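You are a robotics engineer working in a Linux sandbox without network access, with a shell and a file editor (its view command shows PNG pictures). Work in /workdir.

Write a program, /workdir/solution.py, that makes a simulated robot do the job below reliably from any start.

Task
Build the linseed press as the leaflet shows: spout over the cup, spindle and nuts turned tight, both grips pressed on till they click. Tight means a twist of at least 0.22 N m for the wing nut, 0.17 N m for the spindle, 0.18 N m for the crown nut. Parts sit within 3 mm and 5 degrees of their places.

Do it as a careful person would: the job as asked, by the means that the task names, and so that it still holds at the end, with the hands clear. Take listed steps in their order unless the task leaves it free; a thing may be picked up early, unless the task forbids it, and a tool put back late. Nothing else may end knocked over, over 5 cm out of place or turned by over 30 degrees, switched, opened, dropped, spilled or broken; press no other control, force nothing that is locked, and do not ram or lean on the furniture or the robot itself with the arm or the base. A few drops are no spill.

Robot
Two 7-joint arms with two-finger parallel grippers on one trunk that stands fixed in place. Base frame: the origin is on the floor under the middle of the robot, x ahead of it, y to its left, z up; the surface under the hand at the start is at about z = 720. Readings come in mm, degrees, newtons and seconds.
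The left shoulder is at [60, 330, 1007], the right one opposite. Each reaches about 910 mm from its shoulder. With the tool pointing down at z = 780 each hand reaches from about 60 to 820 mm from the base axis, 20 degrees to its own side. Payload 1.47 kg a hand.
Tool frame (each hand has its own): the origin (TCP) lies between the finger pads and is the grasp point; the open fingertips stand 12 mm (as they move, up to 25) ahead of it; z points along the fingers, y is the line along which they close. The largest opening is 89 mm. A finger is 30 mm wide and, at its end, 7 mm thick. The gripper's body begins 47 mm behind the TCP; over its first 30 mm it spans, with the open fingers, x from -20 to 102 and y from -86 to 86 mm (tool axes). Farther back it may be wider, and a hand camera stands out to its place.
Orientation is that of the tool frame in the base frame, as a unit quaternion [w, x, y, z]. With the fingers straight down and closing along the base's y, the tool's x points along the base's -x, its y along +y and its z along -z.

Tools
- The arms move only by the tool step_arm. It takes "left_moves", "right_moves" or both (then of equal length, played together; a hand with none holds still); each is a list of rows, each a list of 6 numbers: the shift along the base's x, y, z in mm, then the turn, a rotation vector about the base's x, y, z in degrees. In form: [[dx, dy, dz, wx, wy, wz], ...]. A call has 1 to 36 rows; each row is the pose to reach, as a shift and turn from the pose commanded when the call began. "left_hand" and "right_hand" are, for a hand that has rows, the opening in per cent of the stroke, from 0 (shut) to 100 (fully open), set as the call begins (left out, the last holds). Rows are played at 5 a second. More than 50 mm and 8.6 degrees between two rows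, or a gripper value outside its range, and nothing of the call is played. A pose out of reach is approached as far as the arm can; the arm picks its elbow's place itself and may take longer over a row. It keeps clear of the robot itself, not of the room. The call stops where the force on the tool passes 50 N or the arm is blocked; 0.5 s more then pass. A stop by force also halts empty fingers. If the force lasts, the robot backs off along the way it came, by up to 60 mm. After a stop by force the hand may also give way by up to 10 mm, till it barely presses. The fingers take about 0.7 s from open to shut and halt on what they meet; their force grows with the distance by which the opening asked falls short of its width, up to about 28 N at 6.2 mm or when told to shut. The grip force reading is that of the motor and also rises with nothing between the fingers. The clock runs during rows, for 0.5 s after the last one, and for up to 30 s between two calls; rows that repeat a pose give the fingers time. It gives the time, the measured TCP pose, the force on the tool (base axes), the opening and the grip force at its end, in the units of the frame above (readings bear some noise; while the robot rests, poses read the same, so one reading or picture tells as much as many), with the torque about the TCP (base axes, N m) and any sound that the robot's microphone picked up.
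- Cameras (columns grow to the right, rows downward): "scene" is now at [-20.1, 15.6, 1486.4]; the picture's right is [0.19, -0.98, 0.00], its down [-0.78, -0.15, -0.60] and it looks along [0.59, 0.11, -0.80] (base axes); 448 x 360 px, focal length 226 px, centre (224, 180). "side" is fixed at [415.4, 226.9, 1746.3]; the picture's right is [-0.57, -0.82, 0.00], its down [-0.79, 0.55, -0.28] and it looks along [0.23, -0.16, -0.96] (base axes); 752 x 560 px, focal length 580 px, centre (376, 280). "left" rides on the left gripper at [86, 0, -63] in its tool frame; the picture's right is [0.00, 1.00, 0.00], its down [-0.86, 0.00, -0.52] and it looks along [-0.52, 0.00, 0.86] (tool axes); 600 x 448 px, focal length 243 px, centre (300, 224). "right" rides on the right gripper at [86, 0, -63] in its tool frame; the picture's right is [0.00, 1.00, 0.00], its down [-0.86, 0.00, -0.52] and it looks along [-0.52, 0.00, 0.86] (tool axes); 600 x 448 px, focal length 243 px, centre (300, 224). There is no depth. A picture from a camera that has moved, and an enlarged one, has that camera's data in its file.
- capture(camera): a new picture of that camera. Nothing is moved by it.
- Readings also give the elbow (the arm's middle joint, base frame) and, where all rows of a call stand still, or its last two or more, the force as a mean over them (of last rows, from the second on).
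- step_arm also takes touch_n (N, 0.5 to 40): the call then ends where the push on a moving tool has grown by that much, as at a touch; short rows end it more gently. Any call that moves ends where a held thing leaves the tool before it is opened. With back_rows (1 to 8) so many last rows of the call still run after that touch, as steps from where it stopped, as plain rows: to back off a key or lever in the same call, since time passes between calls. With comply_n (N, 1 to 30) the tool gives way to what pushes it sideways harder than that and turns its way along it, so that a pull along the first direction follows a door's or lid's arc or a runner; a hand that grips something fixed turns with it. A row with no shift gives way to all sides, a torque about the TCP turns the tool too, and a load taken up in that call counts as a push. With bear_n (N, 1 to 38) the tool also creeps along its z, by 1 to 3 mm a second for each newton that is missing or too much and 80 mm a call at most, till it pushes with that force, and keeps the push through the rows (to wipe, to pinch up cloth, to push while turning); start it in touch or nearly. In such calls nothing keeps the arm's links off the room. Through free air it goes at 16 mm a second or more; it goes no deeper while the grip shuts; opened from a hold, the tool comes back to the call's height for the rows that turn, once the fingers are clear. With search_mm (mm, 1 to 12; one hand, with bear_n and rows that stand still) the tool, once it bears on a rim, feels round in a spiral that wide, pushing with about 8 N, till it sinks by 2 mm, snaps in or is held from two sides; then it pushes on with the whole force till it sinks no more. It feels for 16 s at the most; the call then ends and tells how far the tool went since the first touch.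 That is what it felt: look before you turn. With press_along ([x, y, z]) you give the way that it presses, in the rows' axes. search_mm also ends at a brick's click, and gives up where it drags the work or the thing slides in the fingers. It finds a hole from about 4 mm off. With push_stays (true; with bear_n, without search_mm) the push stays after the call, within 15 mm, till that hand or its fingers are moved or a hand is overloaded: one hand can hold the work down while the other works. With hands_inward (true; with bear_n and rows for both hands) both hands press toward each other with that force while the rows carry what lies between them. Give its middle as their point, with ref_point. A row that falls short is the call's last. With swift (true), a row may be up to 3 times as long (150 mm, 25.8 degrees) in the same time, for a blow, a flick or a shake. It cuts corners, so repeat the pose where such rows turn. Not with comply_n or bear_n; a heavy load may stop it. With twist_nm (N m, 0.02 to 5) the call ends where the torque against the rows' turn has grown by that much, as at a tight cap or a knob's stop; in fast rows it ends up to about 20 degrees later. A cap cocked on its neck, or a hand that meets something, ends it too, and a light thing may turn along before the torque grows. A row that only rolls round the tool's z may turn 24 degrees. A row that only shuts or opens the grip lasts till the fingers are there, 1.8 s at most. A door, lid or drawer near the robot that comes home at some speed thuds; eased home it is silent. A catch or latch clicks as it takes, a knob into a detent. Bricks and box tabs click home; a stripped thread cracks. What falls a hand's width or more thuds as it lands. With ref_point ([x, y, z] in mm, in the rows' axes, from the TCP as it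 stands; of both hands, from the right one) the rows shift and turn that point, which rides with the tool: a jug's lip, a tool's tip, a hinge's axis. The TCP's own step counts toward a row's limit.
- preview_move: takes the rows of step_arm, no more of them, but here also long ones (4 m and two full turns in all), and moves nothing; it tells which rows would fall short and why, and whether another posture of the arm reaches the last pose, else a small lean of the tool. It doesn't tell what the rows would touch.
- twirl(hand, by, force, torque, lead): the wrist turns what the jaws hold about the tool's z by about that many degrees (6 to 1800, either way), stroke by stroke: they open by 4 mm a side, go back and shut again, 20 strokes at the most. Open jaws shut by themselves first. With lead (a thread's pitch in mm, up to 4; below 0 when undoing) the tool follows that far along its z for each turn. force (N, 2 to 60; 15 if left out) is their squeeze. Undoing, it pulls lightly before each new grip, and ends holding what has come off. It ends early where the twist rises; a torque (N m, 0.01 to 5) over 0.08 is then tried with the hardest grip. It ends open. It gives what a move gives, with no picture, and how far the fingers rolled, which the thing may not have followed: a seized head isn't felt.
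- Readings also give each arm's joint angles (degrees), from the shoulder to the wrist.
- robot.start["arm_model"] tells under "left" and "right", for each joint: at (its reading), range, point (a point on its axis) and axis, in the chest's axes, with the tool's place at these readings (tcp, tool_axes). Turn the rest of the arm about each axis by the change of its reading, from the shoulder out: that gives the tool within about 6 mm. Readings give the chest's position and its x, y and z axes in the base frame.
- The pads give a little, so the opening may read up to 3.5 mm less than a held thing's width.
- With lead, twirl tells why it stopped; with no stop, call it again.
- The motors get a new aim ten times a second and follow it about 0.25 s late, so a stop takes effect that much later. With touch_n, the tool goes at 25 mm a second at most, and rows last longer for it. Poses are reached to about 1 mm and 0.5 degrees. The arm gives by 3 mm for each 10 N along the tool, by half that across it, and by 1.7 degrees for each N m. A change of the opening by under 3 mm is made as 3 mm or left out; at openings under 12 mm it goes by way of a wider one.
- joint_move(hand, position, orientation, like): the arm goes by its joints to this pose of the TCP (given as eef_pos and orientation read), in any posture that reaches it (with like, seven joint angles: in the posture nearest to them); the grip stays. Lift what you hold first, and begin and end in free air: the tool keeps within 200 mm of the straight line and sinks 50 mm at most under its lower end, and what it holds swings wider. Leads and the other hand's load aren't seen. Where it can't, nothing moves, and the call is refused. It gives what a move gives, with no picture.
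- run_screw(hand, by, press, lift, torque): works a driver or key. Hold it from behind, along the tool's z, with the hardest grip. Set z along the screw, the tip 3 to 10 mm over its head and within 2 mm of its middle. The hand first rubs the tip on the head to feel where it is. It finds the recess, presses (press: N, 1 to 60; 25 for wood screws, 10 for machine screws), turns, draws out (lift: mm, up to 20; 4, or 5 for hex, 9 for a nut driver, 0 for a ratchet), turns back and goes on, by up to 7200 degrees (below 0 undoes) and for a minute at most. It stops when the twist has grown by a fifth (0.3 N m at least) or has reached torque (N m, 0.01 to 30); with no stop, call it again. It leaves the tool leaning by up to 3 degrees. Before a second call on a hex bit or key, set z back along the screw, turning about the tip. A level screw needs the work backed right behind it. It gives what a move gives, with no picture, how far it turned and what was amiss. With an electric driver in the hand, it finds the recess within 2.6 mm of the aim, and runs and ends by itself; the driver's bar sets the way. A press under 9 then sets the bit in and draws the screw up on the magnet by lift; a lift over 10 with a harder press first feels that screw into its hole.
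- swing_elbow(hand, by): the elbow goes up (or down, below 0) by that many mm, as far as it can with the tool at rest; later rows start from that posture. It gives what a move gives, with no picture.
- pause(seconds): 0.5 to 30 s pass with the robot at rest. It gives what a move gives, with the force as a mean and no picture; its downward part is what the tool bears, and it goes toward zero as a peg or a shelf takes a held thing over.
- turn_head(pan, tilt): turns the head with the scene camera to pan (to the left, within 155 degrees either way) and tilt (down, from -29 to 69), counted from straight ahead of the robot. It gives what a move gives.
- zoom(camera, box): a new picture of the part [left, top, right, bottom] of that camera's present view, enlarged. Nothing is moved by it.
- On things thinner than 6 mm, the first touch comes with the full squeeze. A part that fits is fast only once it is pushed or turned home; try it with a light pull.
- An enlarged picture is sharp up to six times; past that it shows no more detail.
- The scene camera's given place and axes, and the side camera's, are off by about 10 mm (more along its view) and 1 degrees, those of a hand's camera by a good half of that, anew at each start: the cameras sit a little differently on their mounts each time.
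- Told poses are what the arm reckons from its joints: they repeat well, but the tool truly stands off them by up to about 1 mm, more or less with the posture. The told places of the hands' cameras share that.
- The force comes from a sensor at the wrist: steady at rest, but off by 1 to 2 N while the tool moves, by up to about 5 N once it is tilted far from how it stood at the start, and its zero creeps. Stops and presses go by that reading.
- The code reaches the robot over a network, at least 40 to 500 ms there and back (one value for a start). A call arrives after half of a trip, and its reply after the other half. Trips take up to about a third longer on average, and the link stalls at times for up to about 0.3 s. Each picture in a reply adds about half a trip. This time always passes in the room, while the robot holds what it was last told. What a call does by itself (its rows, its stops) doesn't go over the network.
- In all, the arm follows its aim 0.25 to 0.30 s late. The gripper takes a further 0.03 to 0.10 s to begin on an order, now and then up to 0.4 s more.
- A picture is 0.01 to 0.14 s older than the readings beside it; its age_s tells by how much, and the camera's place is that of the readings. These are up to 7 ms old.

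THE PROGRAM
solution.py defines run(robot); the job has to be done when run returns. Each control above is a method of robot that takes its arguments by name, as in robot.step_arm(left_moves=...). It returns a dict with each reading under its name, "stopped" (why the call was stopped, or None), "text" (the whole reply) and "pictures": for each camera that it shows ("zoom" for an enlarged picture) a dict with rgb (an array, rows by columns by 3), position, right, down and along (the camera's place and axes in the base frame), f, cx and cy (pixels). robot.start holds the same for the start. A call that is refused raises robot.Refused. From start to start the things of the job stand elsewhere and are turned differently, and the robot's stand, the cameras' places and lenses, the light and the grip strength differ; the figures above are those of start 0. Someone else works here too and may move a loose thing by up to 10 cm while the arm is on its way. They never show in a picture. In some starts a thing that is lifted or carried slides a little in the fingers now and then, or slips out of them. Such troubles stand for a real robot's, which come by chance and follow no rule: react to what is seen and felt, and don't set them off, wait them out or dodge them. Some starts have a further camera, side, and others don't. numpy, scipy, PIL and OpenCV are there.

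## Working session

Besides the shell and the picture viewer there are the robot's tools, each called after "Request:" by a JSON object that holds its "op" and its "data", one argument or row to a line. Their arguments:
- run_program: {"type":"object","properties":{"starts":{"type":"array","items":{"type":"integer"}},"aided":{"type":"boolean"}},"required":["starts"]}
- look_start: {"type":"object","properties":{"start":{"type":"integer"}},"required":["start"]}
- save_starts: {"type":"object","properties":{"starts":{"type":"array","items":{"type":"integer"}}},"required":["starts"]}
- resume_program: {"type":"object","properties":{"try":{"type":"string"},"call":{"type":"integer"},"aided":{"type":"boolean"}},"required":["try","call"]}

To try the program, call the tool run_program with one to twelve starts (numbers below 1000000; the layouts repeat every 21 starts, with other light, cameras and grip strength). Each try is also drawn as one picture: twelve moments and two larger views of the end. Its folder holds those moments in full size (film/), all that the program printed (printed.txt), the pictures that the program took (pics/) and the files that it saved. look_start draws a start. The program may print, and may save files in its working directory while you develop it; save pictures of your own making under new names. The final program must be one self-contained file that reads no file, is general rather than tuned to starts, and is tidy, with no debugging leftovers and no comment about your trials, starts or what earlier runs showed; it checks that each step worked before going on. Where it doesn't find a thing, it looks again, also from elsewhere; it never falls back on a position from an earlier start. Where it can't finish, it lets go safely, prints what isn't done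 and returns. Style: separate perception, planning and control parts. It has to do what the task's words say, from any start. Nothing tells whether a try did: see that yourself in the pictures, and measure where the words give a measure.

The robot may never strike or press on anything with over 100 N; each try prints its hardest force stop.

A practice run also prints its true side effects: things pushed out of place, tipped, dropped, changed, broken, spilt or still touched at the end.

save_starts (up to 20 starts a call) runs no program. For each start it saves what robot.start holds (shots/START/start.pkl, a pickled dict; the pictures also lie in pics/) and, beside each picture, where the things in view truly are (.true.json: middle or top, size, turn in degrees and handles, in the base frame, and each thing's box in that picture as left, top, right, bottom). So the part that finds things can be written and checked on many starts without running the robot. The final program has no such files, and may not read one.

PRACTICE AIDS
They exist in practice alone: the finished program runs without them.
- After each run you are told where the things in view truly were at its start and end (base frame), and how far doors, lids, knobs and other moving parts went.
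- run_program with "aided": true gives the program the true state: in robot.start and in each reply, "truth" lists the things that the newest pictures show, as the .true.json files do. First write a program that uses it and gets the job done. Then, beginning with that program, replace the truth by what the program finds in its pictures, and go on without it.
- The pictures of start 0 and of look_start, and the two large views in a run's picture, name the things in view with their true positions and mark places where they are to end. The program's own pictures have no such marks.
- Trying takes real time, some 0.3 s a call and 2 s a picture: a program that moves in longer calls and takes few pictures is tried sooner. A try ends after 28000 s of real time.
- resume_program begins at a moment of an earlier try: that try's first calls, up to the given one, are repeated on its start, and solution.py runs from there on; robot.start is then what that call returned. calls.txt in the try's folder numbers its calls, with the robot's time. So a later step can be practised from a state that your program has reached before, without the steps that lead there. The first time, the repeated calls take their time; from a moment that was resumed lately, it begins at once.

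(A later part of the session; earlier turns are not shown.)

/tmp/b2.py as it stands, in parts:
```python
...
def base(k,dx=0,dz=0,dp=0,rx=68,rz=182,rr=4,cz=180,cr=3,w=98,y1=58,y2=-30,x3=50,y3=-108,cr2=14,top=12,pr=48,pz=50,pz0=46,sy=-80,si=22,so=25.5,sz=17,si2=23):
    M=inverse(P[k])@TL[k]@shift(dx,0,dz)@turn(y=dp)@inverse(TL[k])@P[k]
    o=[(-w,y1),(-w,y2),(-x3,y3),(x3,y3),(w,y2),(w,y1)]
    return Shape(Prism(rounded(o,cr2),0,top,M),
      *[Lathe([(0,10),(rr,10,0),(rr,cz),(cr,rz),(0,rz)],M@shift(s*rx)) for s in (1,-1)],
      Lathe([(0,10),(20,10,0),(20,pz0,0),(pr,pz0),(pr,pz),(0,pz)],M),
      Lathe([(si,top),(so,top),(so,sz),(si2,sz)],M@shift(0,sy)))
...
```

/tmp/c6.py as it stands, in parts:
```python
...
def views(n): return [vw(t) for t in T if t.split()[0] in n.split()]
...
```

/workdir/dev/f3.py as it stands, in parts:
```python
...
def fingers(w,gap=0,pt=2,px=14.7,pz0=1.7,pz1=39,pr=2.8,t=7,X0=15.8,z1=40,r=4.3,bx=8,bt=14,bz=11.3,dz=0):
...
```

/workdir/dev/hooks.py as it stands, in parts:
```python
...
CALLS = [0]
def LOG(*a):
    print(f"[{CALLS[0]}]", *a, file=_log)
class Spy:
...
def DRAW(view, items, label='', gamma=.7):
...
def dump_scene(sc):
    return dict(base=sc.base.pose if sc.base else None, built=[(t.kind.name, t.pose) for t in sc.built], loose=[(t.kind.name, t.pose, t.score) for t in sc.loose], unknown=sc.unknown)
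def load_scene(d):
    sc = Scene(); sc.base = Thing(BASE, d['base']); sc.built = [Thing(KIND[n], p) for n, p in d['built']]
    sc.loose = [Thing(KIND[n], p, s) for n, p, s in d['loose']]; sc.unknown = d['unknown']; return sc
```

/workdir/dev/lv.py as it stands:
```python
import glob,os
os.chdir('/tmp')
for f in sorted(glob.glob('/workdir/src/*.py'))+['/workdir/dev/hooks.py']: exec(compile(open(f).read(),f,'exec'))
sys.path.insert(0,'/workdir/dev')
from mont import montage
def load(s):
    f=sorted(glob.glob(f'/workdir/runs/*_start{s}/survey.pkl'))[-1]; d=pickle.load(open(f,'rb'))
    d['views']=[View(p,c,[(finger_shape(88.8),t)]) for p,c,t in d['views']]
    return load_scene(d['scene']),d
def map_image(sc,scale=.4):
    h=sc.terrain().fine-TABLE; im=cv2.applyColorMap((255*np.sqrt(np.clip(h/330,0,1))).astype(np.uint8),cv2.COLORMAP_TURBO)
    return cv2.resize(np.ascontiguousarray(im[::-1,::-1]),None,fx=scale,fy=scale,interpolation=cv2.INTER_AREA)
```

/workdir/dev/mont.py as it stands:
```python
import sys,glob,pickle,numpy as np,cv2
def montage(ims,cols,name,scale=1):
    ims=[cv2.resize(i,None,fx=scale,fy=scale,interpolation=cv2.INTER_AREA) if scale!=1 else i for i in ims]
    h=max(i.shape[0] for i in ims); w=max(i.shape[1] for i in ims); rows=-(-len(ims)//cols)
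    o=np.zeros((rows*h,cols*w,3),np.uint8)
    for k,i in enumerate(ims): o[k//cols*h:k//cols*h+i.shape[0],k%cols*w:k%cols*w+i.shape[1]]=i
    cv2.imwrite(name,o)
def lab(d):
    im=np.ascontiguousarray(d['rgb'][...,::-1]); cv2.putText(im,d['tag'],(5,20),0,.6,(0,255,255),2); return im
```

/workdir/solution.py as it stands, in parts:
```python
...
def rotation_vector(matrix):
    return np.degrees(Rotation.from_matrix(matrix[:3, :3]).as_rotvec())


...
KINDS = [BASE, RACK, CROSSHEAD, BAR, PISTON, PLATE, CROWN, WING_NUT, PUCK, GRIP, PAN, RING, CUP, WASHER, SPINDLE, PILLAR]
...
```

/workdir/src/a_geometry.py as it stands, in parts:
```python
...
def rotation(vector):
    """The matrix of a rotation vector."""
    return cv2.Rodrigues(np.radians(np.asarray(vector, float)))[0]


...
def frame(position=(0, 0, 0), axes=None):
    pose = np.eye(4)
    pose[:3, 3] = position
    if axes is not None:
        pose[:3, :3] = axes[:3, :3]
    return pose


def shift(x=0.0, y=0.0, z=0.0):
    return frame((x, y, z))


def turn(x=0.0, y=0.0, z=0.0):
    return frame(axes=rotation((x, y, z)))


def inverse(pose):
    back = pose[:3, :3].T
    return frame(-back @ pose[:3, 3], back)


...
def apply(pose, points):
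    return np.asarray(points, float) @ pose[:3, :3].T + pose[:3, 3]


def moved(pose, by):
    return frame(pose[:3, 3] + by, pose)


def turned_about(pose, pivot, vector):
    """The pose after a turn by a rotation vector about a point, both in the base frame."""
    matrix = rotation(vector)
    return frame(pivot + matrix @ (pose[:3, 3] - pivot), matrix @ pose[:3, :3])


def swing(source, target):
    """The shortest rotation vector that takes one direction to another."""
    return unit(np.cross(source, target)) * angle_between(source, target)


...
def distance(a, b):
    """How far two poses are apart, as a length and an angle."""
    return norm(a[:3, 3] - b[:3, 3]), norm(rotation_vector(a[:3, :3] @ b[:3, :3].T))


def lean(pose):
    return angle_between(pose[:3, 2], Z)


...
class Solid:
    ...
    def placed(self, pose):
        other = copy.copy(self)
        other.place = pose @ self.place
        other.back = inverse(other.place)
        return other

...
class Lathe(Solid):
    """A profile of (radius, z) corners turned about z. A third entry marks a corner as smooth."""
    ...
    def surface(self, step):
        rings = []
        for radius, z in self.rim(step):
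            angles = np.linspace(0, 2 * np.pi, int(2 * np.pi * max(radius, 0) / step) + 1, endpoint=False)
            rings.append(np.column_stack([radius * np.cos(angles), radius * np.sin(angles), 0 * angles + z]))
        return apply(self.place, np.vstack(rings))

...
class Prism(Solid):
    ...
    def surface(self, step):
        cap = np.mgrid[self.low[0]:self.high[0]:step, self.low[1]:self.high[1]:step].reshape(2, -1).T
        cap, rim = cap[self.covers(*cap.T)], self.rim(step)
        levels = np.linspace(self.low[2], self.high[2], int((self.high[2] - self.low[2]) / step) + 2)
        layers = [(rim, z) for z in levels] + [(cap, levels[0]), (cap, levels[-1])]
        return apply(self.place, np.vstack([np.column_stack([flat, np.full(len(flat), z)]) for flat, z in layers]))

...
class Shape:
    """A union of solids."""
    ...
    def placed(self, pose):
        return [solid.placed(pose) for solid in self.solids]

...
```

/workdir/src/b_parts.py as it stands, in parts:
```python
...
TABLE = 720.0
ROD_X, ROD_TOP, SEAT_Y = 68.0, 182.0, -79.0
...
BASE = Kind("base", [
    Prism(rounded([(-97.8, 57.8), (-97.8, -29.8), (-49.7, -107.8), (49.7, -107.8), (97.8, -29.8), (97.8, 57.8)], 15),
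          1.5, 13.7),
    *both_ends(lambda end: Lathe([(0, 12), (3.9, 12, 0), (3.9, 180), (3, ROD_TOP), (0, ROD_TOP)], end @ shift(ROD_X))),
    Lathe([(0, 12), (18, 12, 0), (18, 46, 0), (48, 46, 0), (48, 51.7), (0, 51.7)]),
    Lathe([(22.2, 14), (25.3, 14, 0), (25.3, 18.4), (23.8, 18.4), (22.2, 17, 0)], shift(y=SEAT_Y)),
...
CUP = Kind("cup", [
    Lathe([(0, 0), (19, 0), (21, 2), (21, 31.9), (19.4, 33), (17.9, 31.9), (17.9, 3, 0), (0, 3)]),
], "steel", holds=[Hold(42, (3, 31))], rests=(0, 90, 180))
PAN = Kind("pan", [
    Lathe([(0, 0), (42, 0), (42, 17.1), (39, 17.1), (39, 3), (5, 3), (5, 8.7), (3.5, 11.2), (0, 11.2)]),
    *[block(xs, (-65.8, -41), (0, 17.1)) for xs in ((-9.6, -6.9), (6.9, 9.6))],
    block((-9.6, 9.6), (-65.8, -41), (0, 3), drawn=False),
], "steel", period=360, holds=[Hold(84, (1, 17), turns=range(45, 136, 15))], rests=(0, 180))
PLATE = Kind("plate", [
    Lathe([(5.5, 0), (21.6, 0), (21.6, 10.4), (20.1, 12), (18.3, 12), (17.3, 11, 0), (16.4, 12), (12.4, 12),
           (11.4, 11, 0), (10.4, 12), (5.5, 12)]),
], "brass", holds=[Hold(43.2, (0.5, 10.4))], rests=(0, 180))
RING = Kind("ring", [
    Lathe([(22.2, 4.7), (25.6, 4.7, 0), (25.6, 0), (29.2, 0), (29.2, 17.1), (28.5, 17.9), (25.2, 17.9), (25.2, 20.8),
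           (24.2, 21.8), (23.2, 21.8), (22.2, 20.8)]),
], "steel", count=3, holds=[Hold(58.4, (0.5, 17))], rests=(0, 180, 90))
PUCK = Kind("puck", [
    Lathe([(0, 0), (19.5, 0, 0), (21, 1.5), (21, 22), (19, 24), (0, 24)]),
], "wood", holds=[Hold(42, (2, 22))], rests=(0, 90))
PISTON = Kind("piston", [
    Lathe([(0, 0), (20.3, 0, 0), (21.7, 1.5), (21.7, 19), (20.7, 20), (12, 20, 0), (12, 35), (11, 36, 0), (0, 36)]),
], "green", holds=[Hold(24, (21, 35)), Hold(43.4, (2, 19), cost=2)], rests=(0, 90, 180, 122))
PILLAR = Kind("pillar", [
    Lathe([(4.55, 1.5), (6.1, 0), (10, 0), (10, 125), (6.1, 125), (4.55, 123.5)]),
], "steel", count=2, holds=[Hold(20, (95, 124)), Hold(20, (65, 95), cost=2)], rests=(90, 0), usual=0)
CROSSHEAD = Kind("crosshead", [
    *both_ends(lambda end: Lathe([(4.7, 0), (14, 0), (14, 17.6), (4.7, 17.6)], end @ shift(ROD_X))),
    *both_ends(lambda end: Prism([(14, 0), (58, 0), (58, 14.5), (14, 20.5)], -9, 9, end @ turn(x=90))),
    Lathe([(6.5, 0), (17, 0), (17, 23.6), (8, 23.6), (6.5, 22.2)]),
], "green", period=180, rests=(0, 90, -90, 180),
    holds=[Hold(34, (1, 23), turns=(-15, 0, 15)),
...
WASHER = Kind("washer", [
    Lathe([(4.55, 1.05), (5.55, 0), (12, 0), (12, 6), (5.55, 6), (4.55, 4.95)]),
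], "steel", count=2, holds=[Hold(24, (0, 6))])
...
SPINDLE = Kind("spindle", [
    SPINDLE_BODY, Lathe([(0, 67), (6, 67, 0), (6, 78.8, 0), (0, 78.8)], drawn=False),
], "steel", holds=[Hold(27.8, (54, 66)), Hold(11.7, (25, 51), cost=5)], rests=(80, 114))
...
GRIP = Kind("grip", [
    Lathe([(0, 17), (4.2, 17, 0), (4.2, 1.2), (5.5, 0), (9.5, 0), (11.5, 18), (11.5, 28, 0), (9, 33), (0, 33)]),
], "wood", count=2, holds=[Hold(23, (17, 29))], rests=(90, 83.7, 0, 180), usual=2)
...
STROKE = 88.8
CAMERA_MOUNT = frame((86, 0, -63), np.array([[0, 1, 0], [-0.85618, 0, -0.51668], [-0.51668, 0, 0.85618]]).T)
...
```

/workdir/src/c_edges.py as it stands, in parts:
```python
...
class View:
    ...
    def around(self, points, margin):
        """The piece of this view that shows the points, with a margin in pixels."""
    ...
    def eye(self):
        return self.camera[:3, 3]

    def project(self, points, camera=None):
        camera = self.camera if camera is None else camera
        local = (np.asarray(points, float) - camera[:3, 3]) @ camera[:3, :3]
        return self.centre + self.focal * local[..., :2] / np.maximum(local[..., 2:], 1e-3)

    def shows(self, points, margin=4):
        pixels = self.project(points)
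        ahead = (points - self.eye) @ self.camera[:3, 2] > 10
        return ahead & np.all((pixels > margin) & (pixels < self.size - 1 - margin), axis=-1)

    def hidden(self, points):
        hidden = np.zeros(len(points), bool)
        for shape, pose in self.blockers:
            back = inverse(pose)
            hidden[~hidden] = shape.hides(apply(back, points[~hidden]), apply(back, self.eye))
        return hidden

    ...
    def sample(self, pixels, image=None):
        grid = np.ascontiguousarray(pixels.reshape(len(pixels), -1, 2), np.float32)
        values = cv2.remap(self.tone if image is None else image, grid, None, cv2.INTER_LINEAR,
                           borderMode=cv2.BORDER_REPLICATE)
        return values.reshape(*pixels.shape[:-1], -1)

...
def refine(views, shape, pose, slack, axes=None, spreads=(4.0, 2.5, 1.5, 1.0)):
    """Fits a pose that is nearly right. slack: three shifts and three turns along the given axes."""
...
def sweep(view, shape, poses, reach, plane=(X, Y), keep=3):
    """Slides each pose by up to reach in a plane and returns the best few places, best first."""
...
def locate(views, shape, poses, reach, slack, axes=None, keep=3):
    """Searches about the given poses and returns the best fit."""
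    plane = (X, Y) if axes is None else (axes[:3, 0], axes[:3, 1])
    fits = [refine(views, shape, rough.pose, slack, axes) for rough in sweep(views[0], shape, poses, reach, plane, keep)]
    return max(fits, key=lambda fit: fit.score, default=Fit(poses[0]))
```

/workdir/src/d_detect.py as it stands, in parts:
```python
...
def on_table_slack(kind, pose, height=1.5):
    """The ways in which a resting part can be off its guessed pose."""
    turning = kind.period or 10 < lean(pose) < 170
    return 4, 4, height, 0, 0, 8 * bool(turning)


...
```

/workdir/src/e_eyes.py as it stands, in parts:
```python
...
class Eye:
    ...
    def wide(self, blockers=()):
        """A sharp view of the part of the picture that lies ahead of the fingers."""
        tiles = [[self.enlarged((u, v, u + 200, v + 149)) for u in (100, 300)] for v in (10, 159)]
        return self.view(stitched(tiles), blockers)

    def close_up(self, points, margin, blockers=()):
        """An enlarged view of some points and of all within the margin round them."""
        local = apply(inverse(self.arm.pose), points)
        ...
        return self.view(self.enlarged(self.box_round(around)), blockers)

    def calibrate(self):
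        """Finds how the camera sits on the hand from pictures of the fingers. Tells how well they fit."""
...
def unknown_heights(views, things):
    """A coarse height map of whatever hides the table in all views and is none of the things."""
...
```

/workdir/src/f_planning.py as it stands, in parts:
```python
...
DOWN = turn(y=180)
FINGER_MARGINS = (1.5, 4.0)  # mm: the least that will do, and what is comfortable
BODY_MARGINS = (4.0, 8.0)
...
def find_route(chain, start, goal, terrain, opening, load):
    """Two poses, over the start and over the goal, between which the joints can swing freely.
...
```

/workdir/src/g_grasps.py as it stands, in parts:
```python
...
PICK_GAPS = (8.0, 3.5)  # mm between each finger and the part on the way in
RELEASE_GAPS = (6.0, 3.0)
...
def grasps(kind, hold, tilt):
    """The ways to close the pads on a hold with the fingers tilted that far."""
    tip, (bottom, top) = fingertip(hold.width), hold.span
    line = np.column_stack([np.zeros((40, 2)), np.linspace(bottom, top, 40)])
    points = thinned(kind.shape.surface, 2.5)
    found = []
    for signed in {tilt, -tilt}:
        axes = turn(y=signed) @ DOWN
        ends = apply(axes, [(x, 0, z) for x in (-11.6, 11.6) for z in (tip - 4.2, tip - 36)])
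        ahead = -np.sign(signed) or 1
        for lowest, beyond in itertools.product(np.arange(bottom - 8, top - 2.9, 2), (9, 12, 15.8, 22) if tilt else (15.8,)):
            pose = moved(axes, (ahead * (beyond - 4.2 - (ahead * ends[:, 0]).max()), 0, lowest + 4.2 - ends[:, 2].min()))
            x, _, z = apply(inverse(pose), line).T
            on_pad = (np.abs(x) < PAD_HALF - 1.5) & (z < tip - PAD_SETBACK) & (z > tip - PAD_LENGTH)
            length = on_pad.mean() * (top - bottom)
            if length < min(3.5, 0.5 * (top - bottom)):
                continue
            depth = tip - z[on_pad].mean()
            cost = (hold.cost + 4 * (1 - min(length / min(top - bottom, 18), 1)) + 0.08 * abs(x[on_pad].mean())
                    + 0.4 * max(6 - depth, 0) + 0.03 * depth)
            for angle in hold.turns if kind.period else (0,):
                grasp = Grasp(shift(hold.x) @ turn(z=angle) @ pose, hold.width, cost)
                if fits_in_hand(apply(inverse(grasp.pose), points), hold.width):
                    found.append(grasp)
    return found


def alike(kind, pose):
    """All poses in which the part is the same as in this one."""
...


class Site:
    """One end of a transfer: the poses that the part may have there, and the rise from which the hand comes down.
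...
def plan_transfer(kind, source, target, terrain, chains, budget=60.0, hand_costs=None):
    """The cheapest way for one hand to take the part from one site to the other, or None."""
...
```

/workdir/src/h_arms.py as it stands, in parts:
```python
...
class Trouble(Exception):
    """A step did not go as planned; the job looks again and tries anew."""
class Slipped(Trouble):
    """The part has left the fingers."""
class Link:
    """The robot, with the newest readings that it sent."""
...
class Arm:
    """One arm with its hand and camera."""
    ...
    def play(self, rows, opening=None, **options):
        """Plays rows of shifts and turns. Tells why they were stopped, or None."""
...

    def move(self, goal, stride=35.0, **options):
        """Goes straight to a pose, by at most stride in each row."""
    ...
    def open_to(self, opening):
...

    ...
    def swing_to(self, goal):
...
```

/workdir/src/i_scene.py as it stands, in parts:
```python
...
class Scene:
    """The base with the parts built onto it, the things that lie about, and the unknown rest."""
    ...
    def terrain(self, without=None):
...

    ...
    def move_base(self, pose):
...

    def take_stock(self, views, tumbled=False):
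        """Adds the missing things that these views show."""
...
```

View /tmp/m.png

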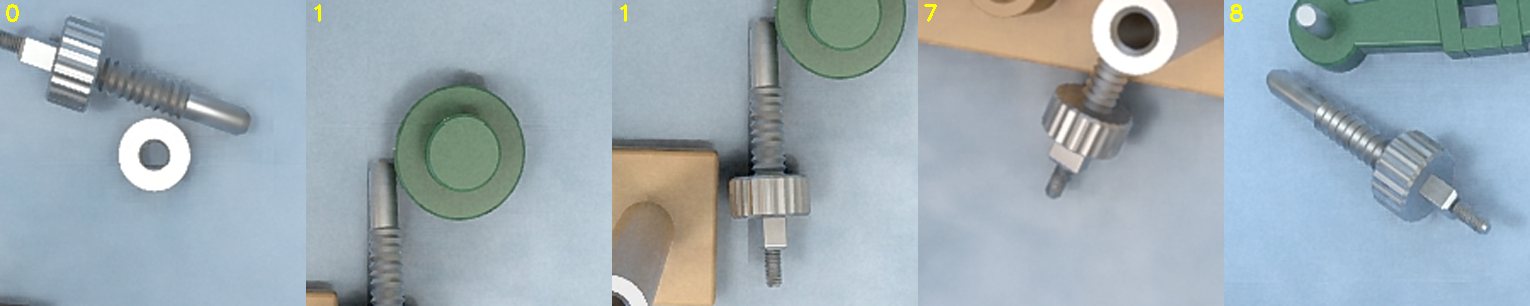

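```bash
cd /workdir && cat >> src/i_scene.py <<'E'

    def confirm(self, views):
        """Forgets the loose things that the views should show where they were, and do not."""
        for thing in list(self.loose):
            scores = []
            for view in views:
                if view.shows(apply(thing.pose, thing.kind.shape.corners)).all():
                    piece = view.around(thing.points[::20], 25)
                    piece.blockers = view.blockers[:1] + self.blockers(thing)
                    scores.append(refine([piece], thing.kind.shape, thing.pose, (2, 2, 1, 0, 0, 0)).score)
            if scores and max(scores) < 0.42:
                self.loose.remove(thing)

    def look_at(self, eye, thing):
        """A close look for a loose thing about where it was. Tells whether it is there."""
        kind, blockers = thing.kind, self.blockers(thing)
        view = eye.close_up(thing.points[::20], 16, blockers)
        poses = [turned_about(thing.pose, thing.middle, angle * Z) for angle in ((0, -10, 10) if turns_matter(kind, thing.pose) else (0,))]
        fit = locate([view], kind.shape, poses, 12, on_table_slack(kind, thing.pose))
        if kind is SPINDLE or kind is GRIP or kind is PILLAR:
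            fit = refine([view], kind.shape, fit.pose, (2, 2, 1.5, 4, 4, 0), fit.pose)
        there = fit.score * colour_share(view, kind, fit.pose) ** 0.5 > 0.45
        if there:
            thing.pose, thing.score = fit.pose, fit.score
        return there

    def look_at_press(self, eye, blockers):
        """Follows the base, should it have shifted. Tells whether it was seen."""
        view = eye.close_up(self.base.points[::200], 15, self.blockers(self.base) + blockers)
        fit = refine([view], BASE.shape, self.base.pose, (3, 3, 1, 0, 0, 1.5))
        if fit.score < 0.5:
            poses = [self.base.pose @ turn(z=angle) for angle in range(-12, 13, 3)]
            fit = locate([view], BASE.shape, poses, 30, (4, 4, 1, 0, 0, 3))
        if fit.score > 0.42:
            self.move_base(fit.pose)
        return fit.score > 0.42


def turns_matter(kind, pose):
    return bool(kind.period) or 10 < lean(pose) < 170


def colour_share(view, kind, pose):
    """Whether enough of what a part would cover has its colour, from 0 to 1."""
    if kind.colour == "steel":
        return 1.0
    points = apply(pose, kind.shape.surface[::25])
    points = points[view.shows(points) & ~view.hidden(points)]
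    if not len(points):
        return 0.0
    red, green, blue = view.sample(view.project(points), view.rgb)[:, :3].astype(float).T + 4
    own = green > 0.98 * blue if kind.colour == "green" else red > 0.98 * blue
    return min(1.0, 2 * own.mean())


def sight_in_hand(view, kind, tool, in_hand):
    """Fits a held part, which can have slid and turned between the pads. The pose is in the base frame."""
    slack = (2, 0.3, 2, 0.4, 3, 2 * bool(kind.period))
    fit = refine([view], kind.shape, tool @ in_hand, slack, tool)
    if fit.score < 0.62:
        guesses = [tool @ shift(z=depth) @ turn(y=angle) @ in_hand for angle in (0, -6, 6, -13, 13, -22, 22) for depth in (0, 6)]
        fits = [refine([view], kind.shape, rough.pose, (5, 0.3, 5, 0.4, 6, slack[5]), tool)
                for rough in sweep(view, kind.shape, guesses, 12, view.camera[:3, :2].T, keep=5)]
        fit = max([fit] + [other for other in fits if other.score > fit.score + 0.05], key=lambda other: other.score)
    return fit
E
cat > src/j_steps.py <<'E'


# =============================================================================
# Planning: the leaflet
# =============================================================================

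ROD = Shape(Lathe([(0, 120), (3.9, 120, 0), (3.9, 180), (3, ROD_TOP), (0, ROD_TOP)]))
RODS = Shape(*[solid for x in (-ROD_X, ROD_X) for solid in ROD.placed(shift(x))])


class Step:
    """One part to fit.

    guide is the shape that leads it in; that stands at place in the frame of the part of step `on`,
    or of the base. seat is the part's pose in the guide's frame; the two first meet `entry` over it.
    """

    def __init__(self, kind, guide, seat, entry, on=None, place=np.eye(4), short=0.0, steepest=61.0):
        self.kind, self.guide, self.seat, self.entry, self.on, self.place = kind, guide, seat, entry, on, place
        self.short, self.steepest = short, steepest

    def carrier(self, scene):
        return scene.base if self.on is None else scene.built[self.on]

    def guide_pose(self, scene):
        return self.carrier(scene).pose @ self.place

    def site(self, scene):
        return Site(alike(self.kind, self.guide_pose(scene) @ self.seat), self.entry + HOVER - self.short, RELEASE_GAPS,
                    steepest=self.steepest, short=self.short)


HOVER = 20.0  # mm between a part and its guide while the hand looks at both
ROD_PLACES = [shift(x) for x in (-ROD_X, ROD_X)]
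STEPS = [
    Step(CUP, BASE.shape, shift(0, SEAT_Y, 13.7), 5),
    Step(PAN, BASE.shape, shift(z=51.7), 6),
    Step(PLATE, PAN.shape, shift(z=3), 14, on=1),
    Step(RING, PLATE.shape, shift(), 14, on=2, short=4.5),
    Step(PUCK, RING.shape, shift(z=12), 10, on=3),
    Step(RING, RING.shape, shift(z=17.9), 18, on=3),
    Step(RING, RING.shape, shift(z=17.9), 4, on=5),
    Step(PISTON, RING.shape, shift(z=0.2), 22, on=6),
    *[Step(PILLAR, ROD, shift(z=13.7), ROD_TOP - 13.7, place=place) for place in ROD_PLACES],
    Step(CROSSHEAD, RODS, shift(z=138.7), ROD_TOP - 138.7),
    *[Step(WASHER, ROD, shift(z=156.3), ROD_TOP - 156.3, place=place) for place in ROD_PLACES],
]
E
cat > src/k_hands.py <<'E'


# =============================================================================
# Control: taking, carrying and setting down
# =============================================================================

def station(x, y, z=TABLE + 450):
    """The tool pose from which the camera at that point looks down on the table, clear of the fingers."""
    axes = turn(z=180) @ DOWN @ turn(y=18)
    return frame(np.array([x, y, z]) - apply(axes, CAMERA_MOUNT[:3, 3]), axes)


class Load:
    """A part between the fingers of an arm."""

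    def __init__(self, arm, thing, grasp, in_hand):
        self.arm, self.thing, self.grasp, self.in_hand = arm, thing, grasp, in_hand

    @property
    def pose(self):
        return self.arm.pose @ self.in_hand

    @property
    def blocker(self):
        return self.thing.kind.shape, self.pose

    def tool_for(self, pose):
        """The tool pose that gives the part this pose, with as little turning as its symmetry allows."""
        now = self.pose
        if self.thing.kind.period:
            pose = min(alike(self.thing.kind, pose), key=lambda other: distance(other, now)[1])
        else:
            pose = frame(pose[:3, 3], rotation(swing(now[:3, 2], pose[:3, 2])) @ now[:3, :3])
        return pose @ inverse(self.in_hand)


class Hands:
    """Both arms at work on the scene."""

    def __init__(self, robot):
        link = Link(robot)
        self.arms = {side: Arm(link, side) for side in ("left", "right")}
        self.chains = {side: arm.chain for side, arm in self.arms.items()}
        self.scene = Scene()
        self.load = None

    def watch(self, stopped):
        """Raises where a move that should have been free was stopped, or has lost its load."""
        if self.load and self.load.arm.width < self.load.grasp.width - 6:
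            self.load = None
            raise Slipped("the part slipped out of the fingers")
        if stopped:
            raise Trouble(stopped)

    def travel(self, arm, goal):
        load = apply(self.load.in_hand, self.load.thing.kind.shape.surface[::5]) if self.load else np.zeros((0, 3))
        ends = find_route(arm.chain, arm.pose, goal, self.scene.terrain(), arm.width, load)
        if not ends:
            raise Trouble("no free way")
        (first, _), (last, angles) = ends
        if distance(arm.pose, first)[0] > 3:
            self.watch(arm.move(first))
        self.watch(arm.swing(last, angles))
        if distance(last, goal)[0] > 0.5:
            self.watch(arm.move(goal, 25))

    def park(self, arm):
        rest = station(400, 480 * np.sign(arm.chain.shoulder[1]))
        if distance(arm.pose, rest)[0] > 30:
            self.travel(arm, rest)

    def use(self, side):
        """The arm of that side, with the other one out of its way."""
        for arm in self.arms.values():
            if arm.side != side:
                self.park(arm)
        return self.arms[side]

    def survey(self, first=False):
        """Looks the whole table over, and brings the scene up to date."""
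        sharp, whole = [], []
        for arm in self.arms.values():
            if first:
                arm.rise(max(TABLE + 360 - arm.pose[2, 3], 0))
        for x in (750, 440):
            for arm in self.arms.values():
                goal = station(x, 240 * np.sign(arm.chain.shoulder[1]))
                self.watch(arm.swing_to(goal)) if first else self.travel(arm, goal)
                if first and x == 750:
                    arm.eye.calibrate()
                sharp.append(arm.eye.wide())
                whole.append(arm.eye.whole())
        self.scene.confirm(sharp)
        self.scene.take_stock(sharp)
        self.scene.unknown = unknown_heights(whole, self.scene.things)

    def pick_site(self, thing):
        return Site(alike(thing.kind, thing.pose), 75 if thing.kind is PILLAR else 55, PICK_GAPS)

    def plan(self, thing, target, budget=60.0):
        return plan_transfer(thing.kind, self.pick_site(thing), target, self.scene.terrain(without=thing), self.chains, budget)

    def take(self, thing, plan):
        """Looks at the thing from over it, grips it as planned and lifts it."""
        arm, grasp, rise = self.use(plan.side), plan.grasp, self.pick_site(thing).rise
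        if arm.width < STROKE - 3:
            arm.open_to(STROKE)
        self.travel(arm, shift(z=rise) @ plan.source @ grasp.pose)
        before = thing.pose
        if not self.scene.look_at(arm.eye, thing):
            self.scene.loose.remove(thing)
            raise Trouble(f"the {thing.kind.name} is not where it was")
        length, angle = distance(before, thing.pose)
        if length > 8 or angle > 10:
            raise Trouble(f"the {thing.kind.name} has moved")
        source = thing.pose @ inverse(before) @ plan.source
        goal = source @ grasp.pose
        self.watch(arm.move(shift(z=rise - 15) @ goal, opening=plan.pick_opening))
        if arm.move(goal, 5, touch_n=5) and arm.pose[2, 3] > goal[2, 3] + 1.5:
            raise Trouble(f"the fingers met something beside the {thing.kind.name}")
        in_hand = inverse(arm.pose) @ source
        arm.open_to(0)
        if not -4.5 < arm.width - grasp.width < 2:
            arm.open_to(plan.pick_opening)
            raise Trouble(f"the {thing.kind.name} is not properly between the fingers")
        self.scene.loose.remove(thing)
        self.load = Load(arm, thing, grasp, moved(in_hand, (inverse(grasp.pose) - in_hand)[1, 3] * Y))
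        self.watch(arm.rise(rise, 10))

    def line_up(self, step):
        """Looks at the held part and its guide. Gives the pose that the part is to have."""
        load, scene = self.load, self.scene
        arm, kind = load.arm, load.thing.kind
        if not scene.look_at_press(arm.eye, [load.blocker]):
            raise Trouble("the base is not where it was")
        carrier, guide = step.carrier(scene), step.guide_pose(scene)
        points = apply(load.pose, kind.shape.surface[::20])
        fit = sight_in_hand(arm.eye.close_up(points, 8, scene.blockers()), kind, arm.pose, load.in_hand)
        if fit.score > 0.4:
            load.in_hand = inverse(arm.pose) @ fit.pose
        if step.guide is not BASE.shape:
            view = arm.eye.close_up(apply(guide, step.guide.surface[::20]), 5, scene.blockers(carrier) + [load.blocker])
            fit = refine([view], step.guide, guide, (1, 1, 0.3, 0, 0, 0.6 * (step.guide is RODS)))
            if fit.score > 0.4:
                guide = fit.pose
        return guide @ step.seat

    def lower(self, seat, entry):
        """Lowers the held part into its seat, feeling for the way in. Tells how far over the seat it ends."""
        arm = self.load.arm
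        goal = self.load.tool_for(seat)

        def height():
            return arm.pose[2, 3] - goal[2, 3]

        self.watch(arm.move(shift(z=min(height(), entry + 8)) @ goal, 5))
        self.watch(arm.move(shift(z=entry + 4) @ goal, 5))
        stopped = arm.move(shift(z=max(entry - 8, -1.5)) @ goal, 1.5, touch_n=5)
        if not stopped and entry > 6.5:
            stopped = arm.rise(min(6 - height(), 0), 5, touch_n=6) or arm.rise(-1.5 - height(), 1.5, touch_n=5)
        if stopped and height() > 2:
            arm.play(np.zeros((2, 6)), bear_n=8, search_mm=3, press_along=[0, 0, -1])
        return height()

    def let_go(self, opening, rise):
        load, self.load = self.load, None
        load.thing.pose = load.pose
        load.arm.open_to(opening)
        self.watch(load.arm.rise(rise, 15))
        return load.thing
E
cat > src/l_job.py <<'E'


# =============================================================================
# Control: the job
# =============================================================================

class Job:
    def __init__(self, robot):
        self.hands = Hands(robot)
        self.scene = self.hands.scene

    def do(self, step):
        hands, scene = self.hands, self.scene
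        options = [(hands.plan(thing, step.site(scene)), thing) for thing in scene.loose if thing.kind is step.kind]
        plan, thing = min((option for option in options if option[0]), key=lambda option: option[0].cost)
        hands.take(thing, plan)
        arm = hands.load.arm
        hands.travel(arm, shift(z=step.entry + HOVER) @ plan.target @ inverse(hands.load.in_hand))
        seat = hands.line_up(step)
        hands.lower(shift(z=step.short) @ seat, step.entry - step.short)
        hands.let_go(plan.release_opening, 30)
        thing.pose = frame(seat[:3, 3], seat if step.kind.period else scene.base.pose)
        scene.built.append(thing)
        view = arm.eye.close_up(thing.points[::20], 8, scene.blockers(thing))
        refine([view], step.kind.shape, thing.pose, (2, 2, 2, 3, 3, 3 * bool(step.kind.period)))
E
cat > /tmp/a.py <<'E'
exec(open('/workdir/dev/lv.py').read())
class R: pass
for s in map(int,sys.argv[1:]):
    sc,d=load(s); r=R(); r.start=d['start']; H=Hands(r); H.scene=sc; out=[]; T=time.time()
    for step in STEPS:
        t=time.time(); opts=[(H.plan(th,step.site(sc)),th) for th in sc.loose if th.kind is step.kind]
        ok=[o for o in opts if o[0]]
        if ok:
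            p,th=min(ok,key=lambda o:o[0].cost); tool=p.target@p.grasp.pose
            out.append(f"{step.kind.name[:4]}:{p.side[0]}{180-lean(tool):.0f}/{p.cost:.1f}")
        else: th=opts[0][1]; out.append(f"{step.kind.name[:4]}:--")
        sc.loose.remove(th); th.pose=step.guide_pose(sc)@step.seat; sc.built.append(th)
    print(s,' '.join(out),'%.1fs'%(time.time()-T))
E
python3 /tmp/a.py 0 1 2 3 4 5 6 7 8 9
```

```text
0 cup:l0/0.6 pan:l0/7.3 plat:l0/5.9 ring:l10/8.5 puck:l20/10.2 ring:l10/5.2 ring:l10/6.5 pist:l45/19.6 pill:r20/3.5 pill:r0/1.3 cros:r0/3.5 wash:-- wash:-- 19.7s
1 cup:l0/0.6 pan:l0/7.1 plat:r0/5.9 ring:l10/8.5 puck:l20/15.9 ring:l0/1.8 ring:l0/1.8 pist:r0/3.0 pill:r10/2.3 pill:r0/0.5 cros:l0/2.9 wash:-- wash:-- 9.8s
2 cup:r0/0.6 pan:l0/6.4 plat:l0/6.0 ring:l10/9.0 puck:r20/10.2 ring:l0/1.8 ring:l0/1.9 pist:l0/2.8 pill:r20/3.3 pill:r10/2.4 cros:r0/2.4 wash:-- wash:-- 16.8s
3 cup:l0/0.7 pan:l20/12.7 plat:r0/5.8 ring:r10/9.4 puck:r10/8.4 ring:l10/5.6 ring:r20/6.6 pist:r0/3.0 pill:r0/1.7 pill:r0/0.9 cros:r0/2.2 wash:-- wash:-- 11.9s
4 cup:l0/0.7 pan:l0/8.5 plat:r0/5.9 ring:r10/8.5 puck:l10/7.5 ring:l0/1.8 ring:l0/1.8 pist:r0/2.9 pill:r0/0.6 pill:r0/0.6 cros:l0/1.4 wash:-- wash:-- 9.5s
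5 cup:l0/0.6 pan:l0/6.8 plat:l0/5.8 ring:l10/8.5 puck:r0/3.3 ring:r0/1.8 ring:l0/1.9 pist:l0/2.8 pill:r10/2.9 pill:r0/0.7 cros:r0/1.7 wash:-- wash:-- 9.8s
6 cup:l0/0.6 pan:l0/8.7 plat:l0/8.5 ring:l10/9.7 puck:r10/6.6 ring:l0/1.8 ring:r20/6.9 pist:r0/2.8 pill:r10/2.0 pill:r0/0.5 cros:-- wash:-- wash:-- 13.2s
7 cup:l0/0.6 pan:-- plat:l0/5.9 ring:l10/8.9 puck:l10/8.7 ring:l0/2.0 ring:l0/2.0 pist:l0/2.8 pill:r10/3.7 pill:r10/3.1 cros:r0/1.8 wash:-- wash:-- 13.5s
8 cup:l0/0.5 pan:l0/7.6 plat:r0/5.8 ring:l10/9.2 puck:l0/3.4 ring:l0/1.9 ring:l0/2.0 pist:r10/6.0 pill:r20/3.4 pill:r0/0.9 cros:r0/2.7 wash:-- wash:-- 15.9s
9 cup:l0/0.5 pan:l20/12.7 plat:l0/5.9 ring:l10/9.0 puck:l0/3.4 ring:l0/1.9 ring:l0/3.2 pist:l10/5.5 pill:r20/3.6 pill:r10/3.6 cros:r0/2.0 wash:-- wash:-- 15.2s
```

```bash
cd /workdir && sed -i 's/FINGER_MARGINS = (1.5, 4.0)/FINGER_MARGINS = (0.9, 4.0)/' src/f_planning.py && python3 - <<'E'
s=open('src/g_grasps.py').read()
s=s.replace("np.arange(bottom - 8, top - 2.9, 2)","np.arange(bottom - 7, top - 2.9, 2)")
open('src/g_grasps.py','w').write(s)
E
cat > dev/run.py <<'E'

def _wrap_fit(name):
    f = globals()[name]
    def g(views, shape, pose, *a, **k):
        DEPTH[0] += 1
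        try: fit = f(views, shape, pose, *a, **k)
        finally: DEPTH[0] -= 1
        caller = sys._getframe(1).f_code.co_name
        if not DEPTH[0] and caller not in ('sight', 'confirm', 'calibrate'):
            view = views[0] if isinstance(views, list) else views
            sh = shape.shape if isinstance(shape, Kind) else shape
            nm = next((k_.name for k_ in KINDS if k_.shape is sh), 'guide')
            p0 = pose @ a[0] if name == 'sight_in_hand' else (pose[0] if isinstance(pose, list) else pose)
            d = apply(fit.pose, sh.middle) - apply(p0, sh.middle); w = rotation_vector(fit.pose @ inverse(p0))
            LOG('  FIT', caller, name, nm, f'{fit.score:.2f} n={fit.points}', 'at', fit.pose[:3, 3], 'd', d, 'w', w)
            DRAW(view, [(sh, fit.pose)], f'{caller} {nm}: {fit.score:.2f}')
        return fit
    globals()[name] = g
DEPTH = [0]
for _n in ('refine', 'locate', 'sight_in_hand'): _wrap_fit(_n)
_plan = plan_transfer
def plan_transfer(kind, *a, **k):
    t = time.process_time(); p = _plan(kind, *a, **k)
    LOG('PLAN', kind.name, f'{time.process_time()-t:.1f}s', p and (p.side, round(float(p.cost), 1), 'lean', round(180 - lean(p.source @ p.grasp.pose)), round(180 - lean(p.target @ p.grasp.pose)), 'tcp', p.grasp.pose[:3, 3], 'from', p.source[:3, 3], 'to', p.target[:3, 3], float(p.pick_opening), float(p.release_opening)))
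    return p
_T = Trouble.__init__
def _ti(self, *a):
    LOG('TROUBLE', *a); _T(self, *a)
Trouble.__init__ = _ti
_do = Job.do
class Enough(BaseException): pass
def _do2(self, step, *a, **k):
    n = len(self.scene.built)
    pickle.dump(dict(scene=dump_scene(self.scene), mounts={s: a_.eye.mount for s, a_ in self.hands.arms.items()}, start=ORIG[0], calls=CALLS[0], extra=getattr(self, 'extra', None)), open(f'ck_{CALLS[0]}.pkl', 'wb'))
    LOG('=========== STEP', n, step.kind.name, 'cpu %.0f' % time.process_time())
    if n >= CFG.get('until', 99): raise Enough()
    return _do(self, step, *a, **k)
Job.do = _do2
CFG = json.load(open('/workdir/dev/cfg.json')); ORIG = [None]
def run(robot):
    ck = pickle.load(open('/workdir/runs/' + CFG['resume'], 'rb')) if CFG.get('resume') else None
    now = robot.start
    ORIG[0] = ck['start'] if ck else dict(robot.start)
    spy = Spy(robot, ORIG[0]); job = Job(spy)
    try:
        if ck:
            CALLS[0] = ck['calls']; job.scene.__dict__.update(load_scene(ck['scene']).__dict__)
            for s, a in job.hands.arms.items(): a.eye.mount = ck['mounts'][s]
            CALLS[0] += 1; job.hands.arms['left'].link.readings = robot.pause(seconds=0.5)
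        if CFG.get('script'): exec(open('/workdir/dev/' + CFG['script']).read(), dict(globals(), job=job, hands=job.hands, scene=job.scene, robot=spy))
        elif hasattr(job, 'run'): job.run()
        else:
            if not ck: job.hands.survey(first=True)
            for step in STEPS[len(job.scene.built):]: job.do(step)
    except Enough: pass
    except Exception:
        LOG(traceback.format_exc()); print(traceback.format_exc()[-400:])
    pickle.dump(dict(scene=dump_scene(job.scene), mounts={s: a_.eye.mount for s, a_ in job.hands.arms.items()}, start=ORIG[0], calls=CALLS[0]), open(f'ck_{CALLS[0]}.pkl', 'wb'))
    print('built', len(job.scene.built), 'calls', CALLS[0], 'cpu %.0f' % time.process_time())
E
cat > mk <<'E'
#!/bin/bash
# usage: mk '{"until":3}'  -> dev build;  mk final -> final build
cd /workdir
if [ "$1" = final ]; then cat src/*.py > solution.py; else echo "${1:-{\}}" > dev/cfg.json; cat src/*.py dev/hooks.py dev/run.py > solution.py; fi
python3 -m py_compile solution.py && rm -rf __pycache__
E
chmod +x mk; ./mk '{"until":4}'; cat dev/cfg.json
```

```text
{"until":4}
```

Request:
{"op": "run_program", "data": {
  "starts": [0],
  "aided": true
}}

```text
start 0: the program ran to its end; ended at 112 s after 94 calls; force stops 0; side effects: none; picture: runs/013_start0/film.png
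truly, at the start (base frame, mm): press base middle [603.0, 36.0, 811.0], turned -90.0 degrees; catch cup middle [485.0, 421.0, 736.0], turned 159.0 degrees; drip pan middle [717.0, 446.0, 729.0], turned 99.0 degrees; drain plate middle [526.0, 345.0, 726.0], turned 82.0 degrees; cage ring middle [651.0, 297.0, 731.0], turned -98.0 degrees; cage ring middle [774.0, 86.0, 731.0], turned -46.0 degrees; cage ring middle [765.0, 173.0, 731.0], turned -89.0 degrees; linseed puck middle [771.0, 0.0, 732.0], turned -164.0 degrees; press piston middle [819.0, -68.0, 738.0], turned 173.0 degrees; crosshead middle [665.0, -177.0, 732.0], turned -90.0 degrees; pillar middle [727.0, -110.0, 794.0], turned -90.0 degrees; thick washer middle [463.0, -198.0, 723.0], turned 54.0 degrees; pillar middle [727.0, -230.0, 794.0], turned -90.0 degrees; thick washer middle [485.0, -59.0, 723.0], turned 74.0 degrees; turning bar middle [377.0, 82.0, 734.0], turned 39.0 degrees; wing nut middle [422.0, -39.0, 730.0], turned 55.0 degrees
truly, at the end (base frame, mm): press base middle [603.0, 36.0, 811.0], turned -90.0 degrees; catch cup middle [549.0, 36.0, 751.0], turned 129.0 degrees; drip pan middle [616.0, 36.0, 781.0], turned -90.0 degrees; drain plate middle [645.0, 149.0, 734.0], turned 125.0 degrees; cage ring middle [651.0, 297.0, 731.0], turned -98.0 degrees; cage ring middle [774.0, 86.0, 731.0], turned -46.0 degrees; cage ring middle [765.0, 173.0, 731.0], turned -89.0 degrees; linseed puck middle [771.0, 0.0, 732.0], turned -164.0 degrees; press piston middle [819.0, -68.0, 738.0], turned 173.0 degrees; crosshead middle [665.0, -177.0, 732.0], turned -90.0 degrees; pillar middle [727.0, -110.0, 794.0], turned -90.0 degrees; thick washer middle [463.0, -198.0, 723.0], turned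 54.0 degrees; pillar middle [727.0, -230.0, 794.0], turned -90.0 degrees; thick washer middle [485.0, -59.0, 723.0], turned 74.0 degrees; turning bar middle [377.0, 82.0, 734.0], turned 39.0 degrees; wing nut middle [422.0, -39.0, 730.0], turned 55.0 degrees
verse(hands.load.in_hand))
    ~~~~~~~~~~~~^^^^^^^^^^^^^^^^^^^^^^^^^^^^^^^^^^^^^^^^^^^^^^^^^^^^^^^^^^^^^^^^^^^^^^^^^^^^^^
  File "solution.py", line 1595, in travel
    self.watch(arm.swing(last, angles))
    ~~~~~~~~~~^^^^^^^^^^^^^^^^^^^^^^^^^
  File "solution.py", line 1583, in watch
    raise Slipped("the part slipped out of the fingers")
<run_path>.Slipped: the part slipped out of the fingers

built 2 calls 94 cpu 19
```

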